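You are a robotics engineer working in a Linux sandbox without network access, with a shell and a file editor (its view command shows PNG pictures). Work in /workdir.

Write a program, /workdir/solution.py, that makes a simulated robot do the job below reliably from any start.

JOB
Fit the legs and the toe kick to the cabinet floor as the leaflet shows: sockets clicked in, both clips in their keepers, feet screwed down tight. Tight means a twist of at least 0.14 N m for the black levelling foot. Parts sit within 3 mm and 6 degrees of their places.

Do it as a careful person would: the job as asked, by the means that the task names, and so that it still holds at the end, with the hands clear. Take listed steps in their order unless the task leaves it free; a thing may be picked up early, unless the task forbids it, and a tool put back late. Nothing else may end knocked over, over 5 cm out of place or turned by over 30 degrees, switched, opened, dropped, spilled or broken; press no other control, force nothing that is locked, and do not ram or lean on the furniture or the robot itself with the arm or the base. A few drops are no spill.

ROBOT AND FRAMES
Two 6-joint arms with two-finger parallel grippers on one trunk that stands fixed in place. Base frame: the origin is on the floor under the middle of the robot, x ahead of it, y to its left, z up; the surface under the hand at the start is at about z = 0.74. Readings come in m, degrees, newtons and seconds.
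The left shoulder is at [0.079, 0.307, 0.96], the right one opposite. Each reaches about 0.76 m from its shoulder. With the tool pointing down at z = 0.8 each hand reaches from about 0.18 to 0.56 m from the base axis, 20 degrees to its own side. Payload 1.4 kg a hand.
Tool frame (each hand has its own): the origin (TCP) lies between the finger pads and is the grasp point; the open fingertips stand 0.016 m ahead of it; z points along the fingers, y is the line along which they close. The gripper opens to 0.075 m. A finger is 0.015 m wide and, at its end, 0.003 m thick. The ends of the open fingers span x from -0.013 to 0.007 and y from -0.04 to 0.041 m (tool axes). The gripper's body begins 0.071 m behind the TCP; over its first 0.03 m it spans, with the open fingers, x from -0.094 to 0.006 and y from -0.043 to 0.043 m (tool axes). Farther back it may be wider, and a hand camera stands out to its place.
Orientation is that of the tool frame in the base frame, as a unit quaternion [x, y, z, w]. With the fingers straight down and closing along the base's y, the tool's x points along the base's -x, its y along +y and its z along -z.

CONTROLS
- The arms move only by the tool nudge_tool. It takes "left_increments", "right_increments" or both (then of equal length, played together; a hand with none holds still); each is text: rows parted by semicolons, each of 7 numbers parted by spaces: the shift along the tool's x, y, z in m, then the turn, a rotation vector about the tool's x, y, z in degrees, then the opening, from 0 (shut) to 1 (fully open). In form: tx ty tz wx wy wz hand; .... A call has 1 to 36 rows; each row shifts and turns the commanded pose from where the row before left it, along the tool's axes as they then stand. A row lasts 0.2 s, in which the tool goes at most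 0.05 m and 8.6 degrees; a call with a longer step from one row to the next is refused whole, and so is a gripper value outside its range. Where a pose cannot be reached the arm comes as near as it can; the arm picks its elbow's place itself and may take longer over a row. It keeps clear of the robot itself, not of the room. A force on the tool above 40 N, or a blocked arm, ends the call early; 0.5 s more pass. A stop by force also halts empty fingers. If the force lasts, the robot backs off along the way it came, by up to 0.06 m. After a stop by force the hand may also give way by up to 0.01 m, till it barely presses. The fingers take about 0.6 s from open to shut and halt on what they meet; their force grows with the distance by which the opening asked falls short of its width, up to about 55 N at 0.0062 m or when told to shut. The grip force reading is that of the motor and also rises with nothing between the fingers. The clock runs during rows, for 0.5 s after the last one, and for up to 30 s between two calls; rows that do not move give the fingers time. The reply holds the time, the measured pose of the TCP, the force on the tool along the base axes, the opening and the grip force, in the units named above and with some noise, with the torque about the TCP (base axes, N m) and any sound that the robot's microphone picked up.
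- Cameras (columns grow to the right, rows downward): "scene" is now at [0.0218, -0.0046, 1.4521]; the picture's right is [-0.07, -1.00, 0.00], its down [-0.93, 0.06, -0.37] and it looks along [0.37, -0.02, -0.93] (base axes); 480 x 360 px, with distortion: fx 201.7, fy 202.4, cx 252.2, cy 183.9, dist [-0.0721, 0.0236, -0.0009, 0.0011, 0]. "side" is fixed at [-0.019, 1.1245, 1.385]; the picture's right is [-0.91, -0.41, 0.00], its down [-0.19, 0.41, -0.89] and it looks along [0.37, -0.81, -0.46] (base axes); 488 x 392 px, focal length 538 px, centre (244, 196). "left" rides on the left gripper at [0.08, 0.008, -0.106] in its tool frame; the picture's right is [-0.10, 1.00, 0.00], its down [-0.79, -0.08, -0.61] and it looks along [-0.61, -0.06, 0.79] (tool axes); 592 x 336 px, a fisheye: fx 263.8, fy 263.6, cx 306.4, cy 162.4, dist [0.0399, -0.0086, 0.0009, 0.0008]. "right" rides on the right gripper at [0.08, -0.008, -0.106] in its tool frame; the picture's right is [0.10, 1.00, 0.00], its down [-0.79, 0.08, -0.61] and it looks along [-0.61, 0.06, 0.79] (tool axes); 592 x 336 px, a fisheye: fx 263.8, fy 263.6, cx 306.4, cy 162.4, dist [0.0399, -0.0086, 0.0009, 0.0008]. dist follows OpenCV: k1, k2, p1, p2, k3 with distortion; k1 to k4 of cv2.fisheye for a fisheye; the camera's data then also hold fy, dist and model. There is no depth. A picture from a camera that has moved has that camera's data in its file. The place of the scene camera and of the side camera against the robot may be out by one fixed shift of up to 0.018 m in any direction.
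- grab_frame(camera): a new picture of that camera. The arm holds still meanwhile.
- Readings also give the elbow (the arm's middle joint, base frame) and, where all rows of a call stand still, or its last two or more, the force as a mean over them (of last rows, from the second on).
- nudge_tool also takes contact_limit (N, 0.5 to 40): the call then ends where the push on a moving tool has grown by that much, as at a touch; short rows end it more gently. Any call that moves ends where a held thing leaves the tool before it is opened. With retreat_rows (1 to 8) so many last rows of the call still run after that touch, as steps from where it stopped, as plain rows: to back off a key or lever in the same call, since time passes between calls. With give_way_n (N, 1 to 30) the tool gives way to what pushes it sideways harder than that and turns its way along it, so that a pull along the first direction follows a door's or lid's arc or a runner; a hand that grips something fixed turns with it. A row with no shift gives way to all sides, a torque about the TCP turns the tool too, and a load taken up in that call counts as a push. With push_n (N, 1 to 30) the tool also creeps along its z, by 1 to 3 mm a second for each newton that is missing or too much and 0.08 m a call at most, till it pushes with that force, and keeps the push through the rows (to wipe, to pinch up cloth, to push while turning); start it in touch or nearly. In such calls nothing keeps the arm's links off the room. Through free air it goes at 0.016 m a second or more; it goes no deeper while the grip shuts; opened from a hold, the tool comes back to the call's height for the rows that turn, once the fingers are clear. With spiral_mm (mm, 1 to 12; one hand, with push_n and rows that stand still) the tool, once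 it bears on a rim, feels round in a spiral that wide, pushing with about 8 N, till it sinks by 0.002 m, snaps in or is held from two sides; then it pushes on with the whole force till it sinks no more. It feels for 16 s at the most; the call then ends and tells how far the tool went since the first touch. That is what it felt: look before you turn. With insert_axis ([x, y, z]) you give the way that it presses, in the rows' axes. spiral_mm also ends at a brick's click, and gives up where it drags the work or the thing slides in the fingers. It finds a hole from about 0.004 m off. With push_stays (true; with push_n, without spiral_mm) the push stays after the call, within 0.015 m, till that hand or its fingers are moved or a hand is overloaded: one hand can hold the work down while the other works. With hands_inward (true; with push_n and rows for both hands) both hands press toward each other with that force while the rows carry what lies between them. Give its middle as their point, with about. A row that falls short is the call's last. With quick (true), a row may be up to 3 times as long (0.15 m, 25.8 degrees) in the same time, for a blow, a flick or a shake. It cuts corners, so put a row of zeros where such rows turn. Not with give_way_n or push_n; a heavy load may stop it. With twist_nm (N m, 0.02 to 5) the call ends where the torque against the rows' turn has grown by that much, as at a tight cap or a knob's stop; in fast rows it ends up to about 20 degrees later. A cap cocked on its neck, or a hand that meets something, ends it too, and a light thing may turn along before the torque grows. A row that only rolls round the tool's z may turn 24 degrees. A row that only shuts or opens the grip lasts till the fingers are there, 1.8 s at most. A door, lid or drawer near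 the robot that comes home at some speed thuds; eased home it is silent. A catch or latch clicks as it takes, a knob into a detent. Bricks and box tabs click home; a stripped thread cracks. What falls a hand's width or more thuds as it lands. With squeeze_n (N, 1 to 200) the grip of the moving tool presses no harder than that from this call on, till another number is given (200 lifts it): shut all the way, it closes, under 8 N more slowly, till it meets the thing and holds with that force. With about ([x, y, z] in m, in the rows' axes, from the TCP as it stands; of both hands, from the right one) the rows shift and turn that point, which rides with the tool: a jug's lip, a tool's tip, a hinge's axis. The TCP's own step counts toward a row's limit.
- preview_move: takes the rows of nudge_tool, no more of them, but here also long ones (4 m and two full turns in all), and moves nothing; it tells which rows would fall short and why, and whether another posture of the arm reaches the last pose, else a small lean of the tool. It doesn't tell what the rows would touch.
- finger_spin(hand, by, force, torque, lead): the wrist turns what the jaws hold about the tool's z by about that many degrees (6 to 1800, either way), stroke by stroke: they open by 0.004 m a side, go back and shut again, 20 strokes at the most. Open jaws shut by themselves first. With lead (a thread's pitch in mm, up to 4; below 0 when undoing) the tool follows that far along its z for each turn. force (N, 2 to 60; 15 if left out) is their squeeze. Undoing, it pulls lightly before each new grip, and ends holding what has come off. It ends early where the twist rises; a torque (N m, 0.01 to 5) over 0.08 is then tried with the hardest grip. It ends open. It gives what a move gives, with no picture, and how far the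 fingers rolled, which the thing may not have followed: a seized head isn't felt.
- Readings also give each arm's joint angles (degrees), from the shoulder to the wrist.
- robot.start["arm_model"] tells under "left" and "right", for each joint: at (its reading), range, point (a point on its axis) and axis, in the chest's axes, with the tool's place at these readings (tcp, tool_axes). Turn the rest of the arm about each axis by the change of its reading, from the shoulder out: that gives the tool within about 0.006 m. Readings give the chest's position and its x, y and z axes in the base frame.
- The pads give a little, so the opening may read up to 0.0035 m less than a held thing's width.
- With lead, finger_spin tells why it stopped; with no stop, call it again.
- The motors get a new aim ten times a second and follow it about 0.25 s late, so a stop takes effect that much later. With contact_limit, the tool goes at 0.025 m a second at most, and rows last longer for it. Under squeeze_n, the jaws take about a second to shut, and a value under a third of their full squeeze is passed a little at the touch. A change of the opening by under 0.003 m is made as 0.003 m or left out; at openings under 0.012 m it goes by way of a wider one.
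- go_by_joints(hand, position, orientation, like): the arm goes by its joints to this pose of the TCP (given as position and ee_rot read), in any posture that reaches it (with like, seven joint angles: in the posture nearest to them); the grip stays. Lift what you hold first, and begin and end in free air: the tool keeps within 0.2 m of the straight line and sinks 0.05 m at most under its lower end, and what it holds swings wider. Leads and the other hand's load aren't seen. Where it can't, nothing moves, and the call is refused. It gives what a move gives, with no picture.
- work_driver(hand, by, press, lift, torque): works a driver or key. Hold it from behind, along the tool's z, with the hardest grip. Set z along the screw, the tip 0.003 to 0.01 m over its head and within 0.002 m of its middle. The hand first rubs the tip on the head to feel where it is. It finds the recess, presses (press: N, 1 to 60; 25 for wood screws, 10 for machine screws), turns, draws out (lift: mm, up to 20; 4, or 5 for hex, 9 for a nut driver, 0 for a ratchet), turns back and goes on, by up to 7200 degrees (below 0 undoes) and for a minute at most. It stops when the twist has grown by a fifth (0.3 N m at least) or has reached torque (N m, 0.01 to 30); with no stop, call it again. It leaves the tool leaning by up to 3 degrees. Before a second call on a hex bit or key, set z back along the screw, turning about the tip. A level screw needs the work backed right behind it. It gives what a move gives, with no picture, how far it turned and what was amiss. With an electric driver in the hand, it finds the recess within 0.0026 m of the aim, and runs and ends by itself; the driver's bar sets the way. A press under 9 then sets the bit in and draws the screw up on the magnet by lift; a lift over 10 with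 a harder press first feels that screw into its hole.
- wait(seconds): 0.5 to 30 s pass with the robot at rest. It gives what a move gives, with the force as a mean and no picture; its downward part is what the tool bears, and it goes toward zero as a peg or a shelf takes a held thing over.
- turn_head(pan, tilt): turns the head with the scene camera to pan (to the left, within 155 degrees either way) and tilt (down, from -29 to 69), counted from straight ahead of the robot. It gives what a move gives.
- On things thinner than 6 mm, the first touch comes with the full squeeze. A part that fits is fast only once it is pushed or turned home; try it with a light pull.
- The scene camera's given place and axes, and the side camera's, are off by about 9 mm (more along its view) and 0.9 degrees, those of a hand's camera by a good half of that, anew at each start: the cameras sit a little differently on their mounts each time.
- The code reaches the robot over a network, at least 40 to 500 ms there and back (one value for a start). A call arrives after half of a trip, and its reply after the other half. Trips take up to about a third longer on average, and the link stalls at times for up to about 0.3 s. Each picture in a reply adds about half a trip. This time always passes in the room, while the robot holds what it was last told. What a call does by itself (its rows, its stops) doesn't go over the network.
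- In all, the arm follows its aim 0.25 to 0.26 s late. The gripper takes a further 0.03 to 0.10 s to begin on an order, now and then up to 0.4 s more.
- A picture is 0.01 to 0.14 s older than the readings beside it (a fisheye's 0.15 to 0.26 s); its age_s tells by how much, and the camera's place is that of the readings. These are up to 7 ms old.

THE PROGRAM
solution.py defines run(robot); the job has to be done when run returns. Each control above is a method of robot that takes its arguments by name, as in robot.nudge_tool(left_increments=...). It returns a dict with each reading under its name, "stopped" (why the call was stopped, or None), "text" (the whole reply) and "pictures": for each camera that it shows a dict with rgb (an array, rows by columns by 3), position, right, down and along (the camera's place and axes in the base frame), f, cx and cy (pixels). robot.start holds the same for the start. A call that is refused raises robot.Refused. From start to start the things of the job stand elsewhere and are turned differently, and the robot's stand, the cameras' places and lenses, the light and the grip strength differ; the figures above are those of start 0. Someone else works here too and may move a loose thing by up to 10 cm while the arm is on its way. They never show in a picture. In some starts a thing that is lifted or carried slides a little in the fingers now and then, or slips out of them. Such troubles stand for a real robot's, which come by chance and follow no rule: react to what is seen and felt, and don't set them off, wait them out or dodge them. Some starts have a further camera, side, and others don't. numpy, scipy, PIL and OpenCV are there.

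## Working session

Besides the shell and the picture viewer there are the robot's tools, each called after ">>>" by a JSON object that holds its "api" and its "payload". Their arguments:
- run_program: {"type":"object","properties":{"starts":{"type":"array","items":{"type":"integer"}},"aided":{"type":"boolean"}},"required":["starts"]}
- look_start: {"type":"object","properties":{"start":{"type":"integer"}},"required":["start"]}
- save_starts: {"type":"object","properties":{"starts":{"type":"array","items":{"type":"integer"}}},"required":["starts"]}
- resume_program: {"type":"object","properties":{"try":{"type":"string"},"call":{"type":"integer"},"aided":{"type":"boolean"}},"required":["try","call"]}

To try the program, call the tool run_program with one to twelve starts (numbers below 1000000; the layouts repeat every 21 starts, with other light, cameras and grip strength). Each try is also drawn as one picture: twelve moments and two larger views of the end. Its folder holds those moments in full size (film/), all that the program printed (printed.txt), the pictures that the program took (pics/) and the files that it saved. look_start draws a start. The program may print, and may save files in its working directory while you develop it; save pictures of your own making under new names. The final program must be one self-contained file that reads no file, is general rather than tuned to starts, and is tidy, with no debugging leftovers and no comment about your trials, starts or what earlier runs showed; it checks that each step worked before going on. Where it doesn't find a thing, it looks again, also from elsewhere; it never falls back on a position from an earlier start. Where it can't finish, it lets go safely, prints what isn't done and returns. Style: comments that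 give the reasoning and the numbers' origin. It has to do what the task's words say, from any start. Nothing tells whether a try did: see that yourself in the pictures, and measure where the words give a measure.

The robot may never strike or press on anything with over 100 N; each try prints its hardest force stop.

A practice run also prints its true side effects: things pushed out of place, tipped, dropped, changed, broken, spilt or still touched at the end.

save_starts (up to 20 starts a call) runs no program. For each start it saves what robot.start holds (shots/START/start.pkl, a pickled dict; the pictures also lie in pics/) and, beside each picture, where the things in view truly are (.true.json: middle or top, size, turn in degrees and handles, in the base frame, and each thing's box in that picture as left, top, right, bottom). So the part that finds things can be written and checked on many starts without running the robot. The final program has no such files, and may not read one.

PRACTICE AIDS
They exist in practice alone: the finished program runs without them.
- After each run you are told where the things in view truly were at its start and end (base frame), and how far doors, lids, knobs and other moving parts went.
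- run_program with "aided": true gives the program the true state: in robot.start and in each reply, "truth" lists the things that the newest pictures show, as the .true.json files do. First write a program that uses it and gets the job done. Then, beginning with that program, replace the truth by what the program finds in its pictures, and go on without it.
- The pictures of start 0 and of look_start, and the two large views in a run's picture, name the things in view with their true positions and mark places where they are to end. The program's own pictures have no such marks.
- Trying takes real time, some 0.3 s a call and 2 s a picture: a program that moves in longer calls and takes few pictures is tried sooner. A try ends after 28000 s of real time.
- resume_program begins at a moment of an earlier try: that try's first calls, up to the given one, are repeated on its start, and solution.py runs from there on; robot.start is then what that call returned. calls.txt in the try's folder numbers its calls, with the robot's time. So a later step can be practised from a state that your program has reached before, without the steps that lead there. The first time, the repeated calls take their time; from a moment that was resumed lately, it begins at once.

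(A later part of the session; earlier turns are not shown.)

```bash
cd /workdir; cat t56.py; cat hooks.py; cat ed.py; cat g.sh; cat rv.py
```

```text
from rv import *
import rv,time; rv.log=lambda *a:None
for run in ('042_start56','042_start77','042_start98'):
  for kind in (CLIPS,SOCKETS):
    S=Job(Fake()); restore(S,undump(rdir(run)+'/survey.gz'))
    thing=max(S.loose(kind),key=lambda t:t.middle[0])
    t0=time.time(); ds=sorted(S.drags(thing),key=lambda d:d.cost); print(run,kind.name,'%.1fs'%(time.time()-t0))
    for d in ds[:2]:
        q=d.arm.joints_at(d.pick); O=Obstacles(S.heights([thing]))
        print('   c%.1f w%.0f lean%.0f->%.0f'%(d.cost,d.width*1000,180-tilt(d.pick),180-tilt(d.track[-1])),q,d.way*1000,'hover room %.1f'%joint_room(d.arm.joints_at(d.hover)),joint_room(d.arm.joints_at(np.array(d.track))).round(), [d.arm.clearance(d.pick[None],w,O)[0] for w in (0.02,0.027,0.034)])
# ---- development hooks
import time as _time, pickle as _pickle, json as _json, glob as _glob, os as _os, traceback as _tb
np.set_printoptions(precision=1,suppress=True,linewidth=220)
_LOG=open('log.txt','w',buffering=1); _T0=_time.time(); _ST=int(_os.getcwd().split('start')[-1].split('_')[0])
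def log(*a): print('%4.0f'%(_time.time()-_T0),*a,file=_LOG)
def kname(n): return [k for k in('socket','foot','clip','board','panel','leg') if k in n][0].replace('board','toe kick')
def yaw(X): return np.degrees(np.arctan2(X[1,0],X[0,0]))
def fmt(X): return '%s %s'%(np.round(X[:3,3]*1000,1),np.round(np.degrees(Rotation.from_matrix(X[:3,:3]).as_rotvec()),1))
_CENTRE={'socket':5.5,'leg':39,'foot':15.5}
class Dev:
    t=0; truth=[]; pics=0; calls=0; scene=None; last=None
def truth0():
    T={}
    for f in _glob.glob(f'/workdir/shots/{_ST%21}/pics/*.true.json'):
        for t in _json.load(open(f))['things']: T[(t['name'],tuple(t['centre']))]=t
    return list(T.values())
def versus(t,tr):
    if not tr: return '%s %s t%.0f'%(t.kind.name,np.round(t.middle*1000).astype(int),tilt(t.pose))
    u=min(tr,key=lambda u:norm(u['centre']-t.middle)); per=360/len(t.kind.alike); dy=(yaw(t.pose)-u['yaw']+per/2)%per-per/2
    return '%s%s %s y%.0f t%.0f/%d d%.2f'%(t.kind.name,'' if kname(u['name'])==t.kind.name else '!='+kname(u['name']),np.round((t.middle-u['centre'])*1000).astype(int),dy if per>20 else 0,tilt(t.pose),u['tilt'],t.seen_from)
def panel_versus(S,tr):
    for u in tr:
        if 'panel' in u['name']: return 'panel err %s %.1f'%(np.round((S.panel[:3,3]-u['centre'])*1000-[0,0,9],1),(yaw(S.panel)-u['yaw']+180)%360-180)
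def draw(v,bodies,s=2):
    im=cv2.resize((255*(v.rgb[:,:,::-1]/255.)**0.7).astype('uint8'),None,fx=s,fy=s,interpolation=cv2.INTER_CUBIC)
    for i,(sh,X) in enumerate(bodies):
        if sh in (HOUSING,PLATFORM): continue
        for p in Outline(v,sh,X,bodies[:i]+bodies[i+1:],1).uv: cv2.circle(im,tuple(int(a) for a in np.round((p+.5)*s-.5)),int(s>=4),(0,0,255),-1)
    return np.ascontiguousarray(im[::-1,::-1] if v.fisheye else im)
def state(S):
    import copy
    c=S.calibration
    return dict(cal=dict(c.__dict__),mat=S.mat,fixed=S.fixed,mats=dict(S.mats),start=getattr(S,'panel_start',None),
      things=[(t.kind.name,t.X,t.cov,t.seen_from,None if t.holder is None else 'panel' if t.holder is c else t.holder.name) for t in S.things],done=[t.done for t in S.things],
      arms={n:{k:v for k,v in a.__dict__.items() if k!='scene'} for n,a in S.arms.items()})
def restore(S,d):
    S.calibration.__dict__.update(d['cal']); S.mat,S.fixed,S.mats=d['mat'],d['fixed'],d['mats']; K={k.name:k for k in(*SMALL_KINDS,BOARDS)}; S.things=[]; S.panel_start=d.get('start')
    for n,a in d['arms'].items(): S.arms[n].__dict__.update(a)
    for k,X,cov,sf,h in d['things']:
        t=Thing(K[k],X,cov,sf); t.holder=None if h is None else S.calibration if h=='panel' else S.arms[h]; S.things.append(t)
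    for t,x in zip(S.things,d.get('done',[])): t.done=x
def dump(o,name):
    import gzip
    with gzip.open(name,'wb',1) as f: _pickle.dump(o,f)
def undump(name):
    import gzip
    return _pickle.load(gzip.open(name,'rb'))
class Spy:
    def __init__(s,robot): s.r=robot; s.start=robot.start; s.Refused=robot.Refused; Dev.truth=robot.start.get('truth',[])
    def __getattr__(s,name):
        def f(**k):
            r=getattr(s.r,name)(**k); Dev.calls+=1
            if name=='grab_frame': Dev.pic=r['pictures'][k['camera']]; Dev.truth=r.get('truth',[])
            if name!='grab_frame': Dev.t=r.get('t',0)
            extra=[l for l in r['text'].split('\n') if not l.startswith(('t:','left_','right_','left joints','right joints','chest','head pan','stops so far'))]
            if extra and name!='grab_frame': log('  call',Dev.calls,name,{a:b for a,b in k.items() if 'incr' not in a},' | '.join(extra)[:400])
            return r
        return f
def wrap(cls,name):
    def deco(g):
        old=getattr(cls,name); setattr(cls,name,lambda *a,**k:g(old,*a,**k))
    return deco
@wrap(Scene,'picture')
def _(old,S,name):
    v=old(S,name); Dev.pics+=1; Dev.scene=S
    d=state(S); d['mat']=d['fixed']=None
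    dump(dict(pic=Dev.pic,name=name,state=d,truth=Dev.truth),'v%03d.gz'%Dev.pics); log('picture',Dev.pics,name,'call',Dev.calls); return v
@wrap(Calibration,'learn')
def _(old,c,predict,view,fit):
    X,cov=c.expect(predict,view); old(c,predict,view,fit)
    log('  learn',predict.__name__,'q%.2f s%.2f n%.0f'%(fit.quality,fit.score,fit.support),fmt(inverse(X)@fit.X),'off',c.offsets(view.name) if view.name in SIDES else '',panel_versus(Dev.scene,Dev.truth) if c.panel is not None else '')
@wrap(Scene,'see')
def _(old,S,view,thing,*a,**k):
    X=thing.pose; r=old(S,view,thing,*a,**k); f=Dev.last
    log('  see',r,'q%.2f s%.2f n%.0f c%.2f'%(f.quality,f.score,f.support,f.colours()[0] if f.support else 0),fmt(inverse(X)@thing.pose),versus(thing,Dev.truth)); return r
@wrap(Scene,'add')
def _(old,S,thing):
    old(S,thing)
    if thing.seen_from<0.6 or thing.kind is BOARDS: log('  add',versus(thing,Dev.truth))
_best_fit=best_fit
def best_fit(*a,**k):
    Dev.last=_best_fit(*a,**k); return Dev.last
def guarded(f):
    def run(robot):
        try: f(Spy(robot))
        except (Exception,TooMany): log(_tb.format_exc()); print(_tb.format_exc()[-300:])
    return run
@wrap(Arm,'settle')
def _(old,A,goal,point=PAD,*a,**k):
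    n=Dev.calls; r=old(A,goal,point,*a,**k); o=A.off(goal,point); log('  settle',Dev.calls-n,o[:3]*1000,np.degrees(o[3:])); return r
def _planned(old,S,*a):
    t0=_time.time(); m=old(S,*a); kind=m.thing.kind
    if isinstance(m,Drag):
        log('plan DRAG',kind.name,np.round(m.thing.middle*1000).astype(int),m.arm.name,'c%.1f w%.0f lean%.0f'%(m.cost,m.width*1000,180-tilt(m.pick)),m.arm.joints_at(m.pick),m.way*1000,'%.1fs'%(_time.time()-t0)); return m
    hp=lambda M:'lean%.0f room%.0f roll%.0f'%(180-tilt(M),joint_room(m.arm.joints_at(M)),m.arm.joints_at(M)[5])
    log('plan',kind.name,np.round(m.thing.middle*1000).astype(int),m.arm.name,'c%.1f g%d w%.1f'%(m.cost,m.index[1],kind.costs[m.index[1]]),hp(m.pick),'->',hp(m.place),np.round(m.target[:3,3]*1000).astype(int),'final' if m.final else 'STAGE','%.1fs'%(_time.time()-t0)); return m
wrap(Planner,'plan')(_planned); wrap(Planner,'plan_aside')(_planned)
def checkpoint(S,name=''):
    dump(state(S),'cp_%d.gz'%Dev.calls); log('CHECKPOINT',name,Dev.calls)
def resumed(robot,run,call,cls=None):
    pics=_pickle.load(open(f'/workdir/shots/{_ST%21}/start.pkl','rb'))['pictures']; robot.start=dict(robot.start,pictures=pics)
    S=(cls or Job)(robot); restore(S,undump(f'/workdir/runs/{run}/cp_{call}.gz')); Dev.scene=S; Dev.calls=call; Dev.resumed=True; return S
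def stat(A,goal,thing,tag):
    o=A.off(goal,thing.X[:3,3]); log(tag,'off',o[:3]*1000,np.degrees(o[3:]),'F',A.force,'w%.1f'%(A.width*1000),'aim-read',(A.aim-A.read_pose)[:3,3]*1000)
def true_in(t,seat):
    P=[u for u in Dev.truth if 'panel' in u['name']]; 
    if not P or not Dev.truth: return 'no truth'
    P=P[0]; u=min(Dev.truth,key=lambda u:norm(u['centre']-t.middle)); S=Dev.scene
    F=shift(np.add(P['centre'],[0,0,.009]))@rot(2,np.clip((yaw(S.panel)-P['yaw']+180)%360-180,-.5,.5)+P['yaw'])@seat
    c={'socket':(0,0,5.5),'leg':(0,0,39),'foot':(0,0,15.5),'clip':(0,-11,10),'toe kick':(0,4,42.5)}[t.kind.name]; per=360/len(t.kind.alike)
    return 'TRUE %s y%.0f t%d'%(carry(inverse(F),u['centre'])*1000-c,(u['yaw']-yaw(F)+per/2)%per-per/2,u['tilt'])
def rel(t,seat):
    S=Dev.scene; X=min(inverse(S.panel@seat)@t.pose@t.kind.alike,key=lambda X:gap(X,LEVEL)[1]); return fmt(X)+' '+true_in(t,seat)
def seat_of(t): return min(Dev.scene.seats(t.kind),key=lambda X:norm(((Dev.scene.panel@X)[:3,3]-t.pose[:3,3])[:2]))
def read_rel(t): return fmt(min(inverse(Dev.scene.panel@seat_of(t))@t.pose@t.kind.alike,key=lambda X:gap(X,LEVEL)[1]))
@wrap(Arm,'work')
def _(old,A,*a,**k):
    r=old(A,*a,**k); log('>>   work',Dev.calls,read_rel(A.load) if A.load else '','F',A.force,'T',np.round(r[A.name+'_ft_torque'],2).tolist(),'w%.1f'%(A.width*1000)); return r
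@wrap(Job,'watch')
def _(old,S,t):
    try: return old(S,t)
    finally: log('>> watch',Dev.pics,'q%.2f'%Dev.last.quality,rel(t,seat_of(t)))
@wrap(Job,'lower')
def _(old,S,t,most):
    A=t.holder; o=A.send; z=[]
    def send(*a,**k):
        r=o(*a,**k); z.append((round(A.pose[2,3]*1000,1),round(A.force[2],1))); return r
    A.send=send; old(S,t,most); del A.send; log('>> lower',' '.join('%.1f:%.1f'%p for p in z),read_rel(t))
@wrap(Job,'step')
def _(old,S,kind,seat):
    checkpoint(S); log('== STEP',kind.name,np.round((S.panel@seat)[:2,3]*1000),'call',Dev.calls,'t%.0f'%Dev.t,'cpu%.0f'%_time.process_time()); old(S,kind,seat)
    t=S.in_seat(kind,seat); log('== result',kind.name,t and t.done,t and rel(t,seat))
@wrap(Job,'note')
def _(old,S,trouble):
    log('!! TROUBLE',trouble,'call',Dev.calls,'pic',Dev.pics,' '.join(f.name for f in _tb.extract_tb(trouble.__traceback__) if f.name not in('_','<lambda>','_planned'))); old(S,trouble); checkpoint(S)
    if not isinstance(trouble,Trouble): log(_tb.format_exc())
    Dev.troubles=getattr(Dev,'troubles',0)+1
    if Dev.troubles>=MAX_TROUBLES: raise TooMany('too many troubles')
MAX_TROUBLES=9
class TooMany(BaseException): pass
@wrap(Job,'gather')
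def _(old,S):
    if not Dev.resumed: surveyed(S)
    old(S)
Dev.resumed=False
def surveyed(S):
    tr=truth0(); dump(state(S),'survey.gz'); log('== survey',panel_versus(S,tr),len(S.things),[k.name for k in S.missing()],'; '.join(versus(t,tr) for t in S.things))
@wrap(Job,'stroke')
def _(old,S,sweep,h):
    r=old(S,sweep,h); log('>> stroke',sweep.arm.name,sweep.headings[[0,-1]],'lean%.0f'%(180-tilt(sweep.grasp)),r[0],'%.0f h%.1f'%(r[1],r[2]*1000)); return r
@wrap(Job,'measure')
def _(old,S,t,v):
    r=old(S,t,v); log('>> measure',Dev.pics,r,'q%.2f'%Dev.last.quality,rel(t,seat_of(t))); return r
@wrap(Job,'measure_board')
def _(old,S,t):
    old(S,t); log('>> check_board',rel(t,seat_of(t)))
@wrap(Job,'grasp')
def _(old,S,m,*a):
    old(S,m,*a); log('>> grasped',m.thing.kind.name,'w%.1f'%(m.arm.width*1000),'call',Dev.calls)
_run=run
run=guarded(_run)
def go_on(robot,name,call):
    S=resumed(robot,name,call); start=S.panel_start
    def prepare():
        if start is not None: S.panel_start=start
        if any(a.load or not a.opening for a in S.arms.values()): S.recover()
        if not any(t.done for t in S.things): Job.prepare(S)
    S.prepare=prepare; S.work(); S.finish()
for _n in ('draw_panel','push_panel','draw_nearer'):
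    @wrap(Job,_n)
    def _(old,S,a,_n=_n):
        checkpoint(S); log('== ',_n,a*1000 if _n!='draw_nearer' else '','call',Dev.calls); old(S,a); log('== done',_n,fmt(S.panel),panel_versus(S,Dev.truth))
def at_picture(robot,run,n,call):
    pics=_pickle.load(open(f'/workdir/shots/{_ST%21}/start.pkl','rb'))['pictures']; robot.start=dict(robot.start,pictures=pics)
    S=Job(robot); d=undump(f'/workdir/runs/{run}/v%03d.gz'%n)['state']; s=undump(f'/workdir/runs/{run}/survey.gz'); d['mat'],d['fixed']=s['mat'],s['fixed']
    restore(S,d); Dev.scene=S; Dev.calls=call; Dev.resumed=True; return S
import glob
def sub(a,b,n=1):
    fs=[f for f in glob.glob('/workdir/src/p*.py') if a in open(f).read()]
    assert len(fs)==1,(fs,a)
    s=open(fs[0]).read(); assert n==0 or s.count(a)==n,(s.count(a),a); open(fs[0],'w').write(s.replace(a,b))
def cut(a,b,new):
    """replace from the start of a up to (not including) b"""
    fs=[f for f in glob.glob('/workdir/src/p*.py') if a in open(f).read()]
    assert len(fs)==1,(fs,a)
    s=open(fs[0]).read(); i=s.index(a); j=len(s) if b is None else s.index(b,i+1); open(fs[0],'w').write(s[:i]+new+s[j:])
#!/bin/bash
# g.sh [run] [pattern]: marked lines of the newest (or given) run
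r=${1:-$(ls runs | sort | tail -1)}
for d in runs/$r*; do echo "== $d"; grep -E "${2:->>|call [0-9]+ [nfw]|Trace|Error|Trouble|CHECK}" $d/log.txt | sed 's/  */ /g; s/\[ /[/g; s/ \]/]/g' | cut -c1-${W:-200} | tail -${N:-150}; done
# replay helper: scene + view of picture n of a run
import sys,os,glob
os.environ['OMP_NUM_THREADS']='1'
from mont import mont
_src=open('/workdir/core.py').read(); _h=open('/workdir/hooks.py').read()
_h=_h.replace("_LOG=open('log.txt','w',buffering=1)","import sys; _LOG=sys.stdout").replace("_ST=int(_os.getcwd().split('start')[-1].split('_')[0])","_ST=0")
_h=_h.replace("@wrap(Scene,'picture')\n","")
exec(compile(_src,'core.py','exec')); exec(compile(_h,'hooks.py','exec'))
class Fake:
    start={f'{n}_{k}':v for n in SIDES for k,v in(('position',[0,0,0]),('ee_rot',[0,0,0,1]),('joint angles',[0]*7),('gripper_width',0),('ft_torque',[0]*3),('force',[0]*3))}
    start['pictures']={n:dict(right=[1,0,0],down=[0,1,0],along=[0,0,1],position=[0,0,0]) for n in SIDES}
    def grab_frame(s,camera): return {'pictures':{camera:s.pic}}
def rdir(run): return glob.glob(f'/workdir/runs/{run}*')[0] if not os.path.isdir(f'/workdir/runs/{run}') else f'/workdir/runs/{run}'
def replay(run,n,cls=None):
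    d=undump(rdir(run)+'/v%03d.gz'%n); f=Fake(); f.pic=d['pic']; S=(cls or globals().get("Job",Planner))(f); restore(S,d['state'])
    if os.path.exists(rdir(run)+'/survey.gz'):
        s=undump(rdir(run)+'/survey.gz'); S.mat,S.fixed=s['mat'],s['fixed']
    for a in S.arms.values(): a.call=lambda *a,**k:None; a.mount=inverse(a.read_pose)@camera_pose(d['pic'])
    S.calibration.moved=lambda *a:None
    Dev.truth=d['truth']; Dev.scene=S
    return S,S.picture(d['name'])
def label(im,t): cv2.putText(im,str(t),(4,16),0,0.55,(0,255,255),2); return im
if __name__=='__main__':
    run=sys.argv[1]; ims=[]; s=float(os.environ.get('S',1.3)); raw=os.environ.get('RAW')
    for n in sys.argv[2:]:
        S,v=replay(run,int(n))
        if not raw and v.name in SIDES:
            log=lambda *a:None
            S.see_panel(v)
            for t in S.things:
                if t.holder is S.arms[v.name]: S.see(v,t,spread(2,3))
        im=draw(v,[] if raw=='2' else S.bodies(v),s)
        if os.environ.get('CROP'):
            x,y,w,h=[int(float(a)*s) for a in os.environ['CROP'].split(',')]; im=np.ascontiguousarray(im[y:y+h,x:x+w])
        ims.append(label(im,n))
    cv2.imwrite('/workdir/tmp/a.png',mont(ims,int(os.environ.get('C',2))))
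```

```bash
cd /workdir; cat src/p4_kinds.py; sed -n 1,200p src/p1_geometry.py
```

```text
# ------------------------------------------------------------------------------------ grasps

# The middle of the pads' last 16 mm, in the tool frame: this point goes on the part.
PAD = mm(-2, 0, 8)
FINGERTIP = mm(2, 0, 16.5)
FULL_OPENING = 0.075


def grid(x, y, z, step):
    """Points that fill a box (mm)."""
    axes = [np.linspace(a, b, int(np.ceil(abs(b - a) / step)) + 1) for a, b in (x, y, z)]
    return mm(*itertools.product(*axes))


def finger_points():
    """Points on a finger's outside, closer together toward the tip."""
    sections = np.array(FINGER_SECTIONS)[::-1]
    rings = []
    for z in (16.5, 12.5, 7, 0, -9, -20, -32, -45, -57, -66):
        back, front, thick = (np.interp(z, sections[:, 0], sections[:, k]) for k in (1, 2, 3))
        rings.append(grid((back, front), (0, thick), (z, z), 7 if z > -10 else 22))
    return np.vstack(rings)


FINGER_POINTS = finger_points()
CAMERA_PLACE = mm(80, 0, -106)
# Housing, wrist motors and the camera's stalk. The camera is a 24 mm cube, 8 mm to the arm's side.
BODY_POINTS = np.vstack([grid((-94, 12), (-46, 46), (-101, -68), 36),
                         grid((-80, -8), (-36, 36), (-195, -125), 36),
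                         grid((-120, -120), (-30, 30), (-195, -140), 60),
                         grid((30, 60), (0, 0), (-110, -110), 15)])
CAMERA_POINTS = carry(shift(CAMERA_PLACE) @ rot(1, -37.5), grid((-12, 12), (-13, 13), (-24, 0), 26))


def hand_points(opening, side=0):
    one = FINGER_POINTS + [0, opening / 2, 0]
    return np.vstack([one, one * [1, -1, 1], BODY_POINTS, CAMERA_POINTS + mm(0, 8 * side, 0)])


class Kind:
    """A kind of part: how it can lie and how it can be held.

    Order: how many turns about its z leave it the same (24 stands for round).
    Stroke: how far it goes down from its first touch to its seat (mm).
    Rests: (turn from upright, period of its heading, how unusual it is).
    Pinches: (heading of the closing line, point between the pads in mm, width in mm, cost);
    those that cost more than 1 are too weak for fitting and serve to bring a part nearer.
    Subtle: changes of its pose that only a small piece of its outline shows.
    """

    def __init__(self, name, shape, count, order, stroke, rests, pinches, subtle=()):
        self.name, self.shape, self.count, self.stroke = name, shape, count, stroke / 1000
        self.subtle = subtle
        self.alike = rot(2, np.arange(order) * 360 / order)
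        self.rests = [(shift(-carry(R, shape.points)[:, 2].min() * UP) @ R, period, unusual)
                      for R, period, unusual in rests]
        self.points = np.vstack([run[0] for solid in shape.solids
                                 for run in solid.edges(UP, max(0.008, shape.radius / 12))])
        hulls = [ConvexHull(solid.points).equations for solid in shape.solids]
        grasps, widths, costs = [], [], []
        for (heading, point, width, cost), flip in itertools.product(pinches, (0, 180)):
            if (heading + flip) % 360 >= 360 / order:
                continue
            # Every way round the closing line on which the hand itself is clear of the part.
            ring = hand_pose(mm(*point), heading + flip - 90, np.arange(-180, 180, 7.5)) @ shift(-PAD)
            cloud = carry(ring, hand_points(width / 1000 + 0.004))
            inside = [(cloud @ h[:, :3].T + h[:, 3]).max(-1).min(-1) < 0.0007 for h in hulls]
            for grasp in ring[~np.any(inside, 0)]:
                grasps.append(grasp)
                widths.append(width / 1000)
                costs.append(cost)
        self.grasps, self.widths, self.costs = np.array(grasps), np.array(widths), np.array(costs)
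        # Seen from less than some 30 degrees off its axis, a part hides its lower end and its lean.
        eyes = unit(carry(self.grasps, [CAMERA_PLACE])[:, 0])
        self.blindness = np.maximum(32 - np.degrees(np.arccos(eyes[:, 2])), 0) / 5 * (stroke > 0)

    def held_as(self, X, width):
        """This kind with only the one grasp in which a hand has it."""
        kind = copy.copy(self)
        kind.grasps, kind.widths, kind.costs = inverse(X)[None], np.array([width]), np.zeros(1)
        return kind

    def poses(self, step):
        """Its resting poses on a level at the origin, each with how unusual it is."""
        return [(rot(2, heading) @ R, unusual) for R, period, unusual in self.rests
                for heading in np.arange(0, period, step)]


# A socket balances on its pegs or leans on them and the plate's edge, by 31 degrees.
SOCKETS = Kind("socket", SOCKET, 4, 2, 11,
               [(LEVEL, 180, 0), (rot(0, 31), 360, 0.02), (rot(0, 92), 360, 0.08), (rot(0, 180), 180, 0.08)],
               [(0, (0, 0, 18), 42.4, 0), (90, (0, 0, 17), 42.4, 0.3)]
               + [(0, (0, y, 18), 42.4, 3) for y in (-14, 14)]
               + [(90, (x, 0, 18), 42.4, 3) for x in (-14, 14)])
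LEGS = Kind("leg", LEG, 4, 4, 16,
            [(LEVEL, 90, 0), (rot(0, 180), 90, 0.08)]
            + [(rot(0, 90) @ rot(2, roll), 360, 0.08) for roll in (0, 30, 60)],
            [(heading, (0, 0, 56), 32, 0) for heading in range(0, 90, 15)],
            subtle=rot(2, np.arange(-42, 46, 6)))
# A foot stands on its stud, or leans on stud and rim by 45 degrees.
FEET = Kind("foot", FOOT, 4, 24, 14.6,
            [(LEVEL, 1, 0), (rot(0, 45), 360, 0.05), (rot(0, 90), 360, 0.08), (rot(0, 180), 1, 0.1)],
            [(0, (0, 0, 24.5), 47.6, 0)])
CLIPS = Kind("clip", CLIP, 2, 1, 62,
             [(LEVEL, 360, 0), (rot(0, 180), 360, 0.08)]
             + [(rot(1, 90 * side) @ rot(2, 15 * side), 360, 0.08) for side in (1, -1)],
             [(heading, (0, 0, 12.5), 42.6, abs(heading) / 60) for heading in range(-45, 46, 15)]
             + [(0, (0, -36, 13), 20, 2)])
BOARDS = Kind("toe kick", BOARD, 1, 1, 0,
              [(LEVEL, 360, 0)],
              [(90, (x, 0, z), 16, abs(x) / 40 + (z - 60) / 60) for x in (-24, -12, 0, 12, 24) for z in (60, 72)]
              + [(0, (x, 17.5, 25), 28, 4) for x in (-130, 130)],
              subtle=shift(grid((-100, 100), (0, 0), (0, 0), 2.5)))
SMALL_KINDS = (SOCKETS, LEGS, FEET, CLIPS)
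LEAFLET_ORDER = (SOCKETS, LEGS, BOARDS, CLIPS, FEET)


class Thing:
    """A part. X is its pose in its holder: the base (None), a hand or the panel."""

    def __init__(self, kind, X, cov, seen_from):
        self.kind, self.X, self.cov, self.holder = kind, X, cov, None
        self.seen_from, self.seen_in, self.doubts, self.done = seen_from, None, 0, False

    @property
    def pose(self):
        return self.X if self.holder is None else self.holder.pose @ self.X

    @property
    def middle(self):
        return carry(self.pose, self.kind.shape.middle)

    @property
    def heading(self):
        return np.degrees(np.arctan2(self.pose[1, 0], self.pose[0, 0]))

    @property
    def tip(self):
        """Its lower end, in its holder's frame."""
        return carry(self.X, self.kind.shape.points[:, 2].min() * UP)

    def put(self, pose):
        self.X = pose if self.holder is None else inverse(self.holder.pose) @ pose

    def hand_to(self, holder):
        pose, self.holder = self.pose, holder
        self.put(pose)
"""Fit sockets, legs, toe kick, clips and feet to a cabinet floor panel.

The joints are soft and their readings are off by degrees, while the fits leave a millimetre or
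two. So every pose that matters is measured in a hand camera, by laying the outline of a solid
model on the picture: the part before it is taken, the part in the fingers, and its seat. The
panel, whose holes make a good target, calibrates arms and cameras as the work goes on.

Lengths are in metres, angles in degrees (twists: radians), poses are 4 x 4 matrices.
"""
import copy
import itertools

import cv2
import numpy as np
from scipy.spatial import ConvexHull, cKDTree
from scipy.spatial.transform import Rotation

cv2.setNumThreads(1)

TABLE = 0.74
UP = np.array([0.0, 0.0, 1.0])
LEVEL = np.eye(4)


class Trouble(Exception):
    """A step went wrong; the message says what was seen or felt."""


# ---------------------------------------------------------------------------------- geometry

def mm(*values):
    return np.array(values, float) / 1000


def norm(v):
    return np.linalg.norm(v, axis=-1)


def unit(v):
    return v / (norm(v)[..., None] + 1e-12)


def shift(p):
    p = np.asarray(p, float)
    M = np.tile(np.eye(4), p.shape[:-1] + (1, 1))
    M[..., :3, 3] = p
    return M


def rot(axis, degrees):
    """Turn about the x, y or z axis (0, 1, 2); an array of angles gives a stack."""
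    a = np.radians(degrees)
    i, j = (axis + 1) % 3, (axis + 2) % 3
    M = np.tile(np.eye(4), np.shape(a) + (1, 1))
    M[..., i, i] = M[..., j, j] = np.cos(a)
    M[..., j, i] = np.sin(a)
    M[..., i, j] = -np.sin(a)
    return M


def inverse(M):
    N = np.array(M)
    N[..., :3, :3] = np.swapaxes(M[..., :3, :3], -1, -2)
    N[..., :3, 3] = -(N[..., :3, :3] @ M[..., :3, 3:])[..., 0]
    return N


def carry(M, points):
    """Points of frame M in M's parent frame; a stack of poses gives a stack of clouds."""
    moved = np.asarray(points) @ np.swapaxes(M[..., :3, :3], -1, -2)
    return moved + (M[:3, 3] if M.ndim == 2 else M[..., None, :3, 3])


def twist(d):
    """The pose of a small motion: three shifts, then a rotation vector."""
    M = shift(d[:3])
    M[:3, :3] = cv2.Rodrigues(np.array(d[3:], float))[0]
    return M


def untwist(M):
    return np.r_[M[:3, 3], Rotation.from_matrix(M[:3, :3]).as_rotvec()]


def gap(A, B):
    """Distance and angle between two poses."""
    d = untwist(inverse(A) @ B)
    return norm(d[:3]), np.degrees(norm(d[3:]))


def between(A, B, count):
    """Poses on the straight way from A to B, without A."""
    d = untwist(inverse(A) @ B)
    return [A @ twist(d * k / count) for k in range(1, count + 1)]


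def spread(millimetres, degrees):
    """Covariance of a twist from its standard deviations."""
    return np.diag(np.r_[np.broadcast_to(millimetres, 3) / 1000,
                         np.radians(np.broadcast_to(degrees, 3))] ** 2)


def spread_in(cov, X):
    """The covariance of a frame's twist, as that of a body fixed at X in this frame."""
    N = inverse(X)
    A = np.kron(np.eye(2), N[:3, :3])
    A[:3, 3:] = np.cross(N[:3, 3], N[:3, :3].T).T
    return A @ cov @ A.T


def upright(X):
    """The level frame at X's origin that has the base's axes, seen from X."""
    return inverse(X) @ shift(X[:3, 3])


def tilt(X):
    return np.degrees(np.arccos(np.clip(X[..., 2, 2], -1, 1)))


# -------------------------------------------------------------------------------- kinematics
# Link lengths and ranges are those of robot.start["arm_model"]. The six joints that move are
# counted alike for both arms: azimuth, shoulder, elbow, wrist pitch, wrist yaw and roll.

SIDES = {"left": 1, "right": -1}
UPPER_ARM, FOREARM, WRIST_LINK = 0.264, np.hypot(0.245, 0.06), 0.074
ELBOW_KINK = np.degrees(np.arctan2(0.06, 0.245))
WRIST_TO_TCP = np.array([0.044, 0.0, 0.1663])
# The elbow keeps 10 degrees from straight, where the arm's readings are not to be trusted.
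JOINT_LOW = np.array([-148, -88, ELBOW_KINK + 10, -88, -88, -118])
JOINT_HIGH = np.array([148, 118, 175, 88, 88, 118])
DOWN = rot(1, 180)


def shoulder(side):
    return np.array([0.06, 0.3 * side, 0.96])


def hand_pose(point, heading, pitch):
    """Tool at a point, fingers down and then swung up by pitch toward the heading."""
    return shift(point) @ rot(2, heading) @ rot(1, -np.asarray(pitch)) @ DOWN


def arm_chain(side, q):
    """Elbow, wrist pitch axis, wrist centre and tool pose for joint angles q."""
    q = np.asarray(q, float)
    pitch = 180 - q[..., 1:4].sum(-1)
    a = np.radians(np.stack([q[..., 1], q[..., 1] + q[..., 2] - ELBOW_KINK, 180 - pitch], -1))
    links = np.array([UPPER_ARM, FOREARM, WRIST_LINK])
    out, up = 0.02 + np.cumsum(links * np.sin(a), -1), np.cumsum(links * np.cos(a), -1)
    azimuth = np.radians(q[..., :1])
    points = shoulder(side) + np.stack([out * np.cos(azimuth), out * np.sin(azimuth), up], -1)
    tool = (shift(points[..., 2, :]) @ rot(2, q[..., 0]) @ rot(1, -pitch) @ rot(0, q[..., 4])
            @ rot(2, q[..., 5]) @ DOWN @ shift(WRIST_TO_TCP))
    return points, tool


def tool_at(side, q):
    return arm_chain(side, q)[1]


def joints_for(side, M):
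    """Elbow-up joint angles for tool poses; the elbow reads under its range when out of reach."""
    R = M[..., :3, :3]
    w = M[..., :3, 3] - R @ WRIST_TO_TCP - shoulder(side)
    azimuth = np.arctan2(w[..., 1], w[..., 0])
    c, s = np.cos(azimuth)[..., None], np.sin(azimuth)[..., None]
    ahead, across = c * R[..., 0, :] + s * R[..., 1, :], c * R[..., 1, :] - s * R[..., 0, :]
    pitch = np.arctan2(ahead[..., 2], -R[..., 2, 2])
    out = norm(w[..., :2]) - 0.02 - WRIST_LINK * np.sin(pitch)
    up = w[..., 2] + WRIST_LINK * np.cos(pitch)
    cosine = (out ** 2 + up ** 2 - UPPER_ARM ** 2 - FOREARM ** 2) / (2 * UPPER_ARM * FOREARM)
    bend = np.arccos(np.clip(cosine, -1, 1))
    lift = np.arctan2(out, up) - np.arctan2(FOREARM * np.sin(bend),
                                            UPPER_ARM + FOREARM * np.cos(bend))
    elbow = bend + np.radians(ELBOW_KINK) - np.maximum(cosine - 1, 0)
    return np.degrees(np.stack([azimuth, lift, elbow, np.pi - pitch - lift - elbow,
                                np.arcsin(np.clip(across[..., 2], -1, 1)),
                                np.arctan2(-across[..., 0], across[..., 1])], -1))


def joint_room(q):
    """Degrees to the nearest end of a range. The last degrees of the elbow add no reach,
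    so they count less."""
    room = np.minimum(q - JOINT_LOW, JOINT_HIGH - q)
    return (room * [1, 1, 0.4, 1, 1, 1]).min(-1)


def jacobian(side, q, point):
    """Shift of a point of the tool and turn of the tool (base axes) for a radian of each joint."""
    M = tool_at(side, q)
    moved = tool_at(side, q + np.degrees(1e-5) * np.eye(6))
    turned = moved[:, :3, :3] @ M[:3, :3].T
    return np.vstack([(carry(moved, [point])[:, 0] - carry(M, point)).T,
                      turned[:, 2, 1], turned[:, 0, 2], turned[:, 1, 0]]) / 1e-5
```

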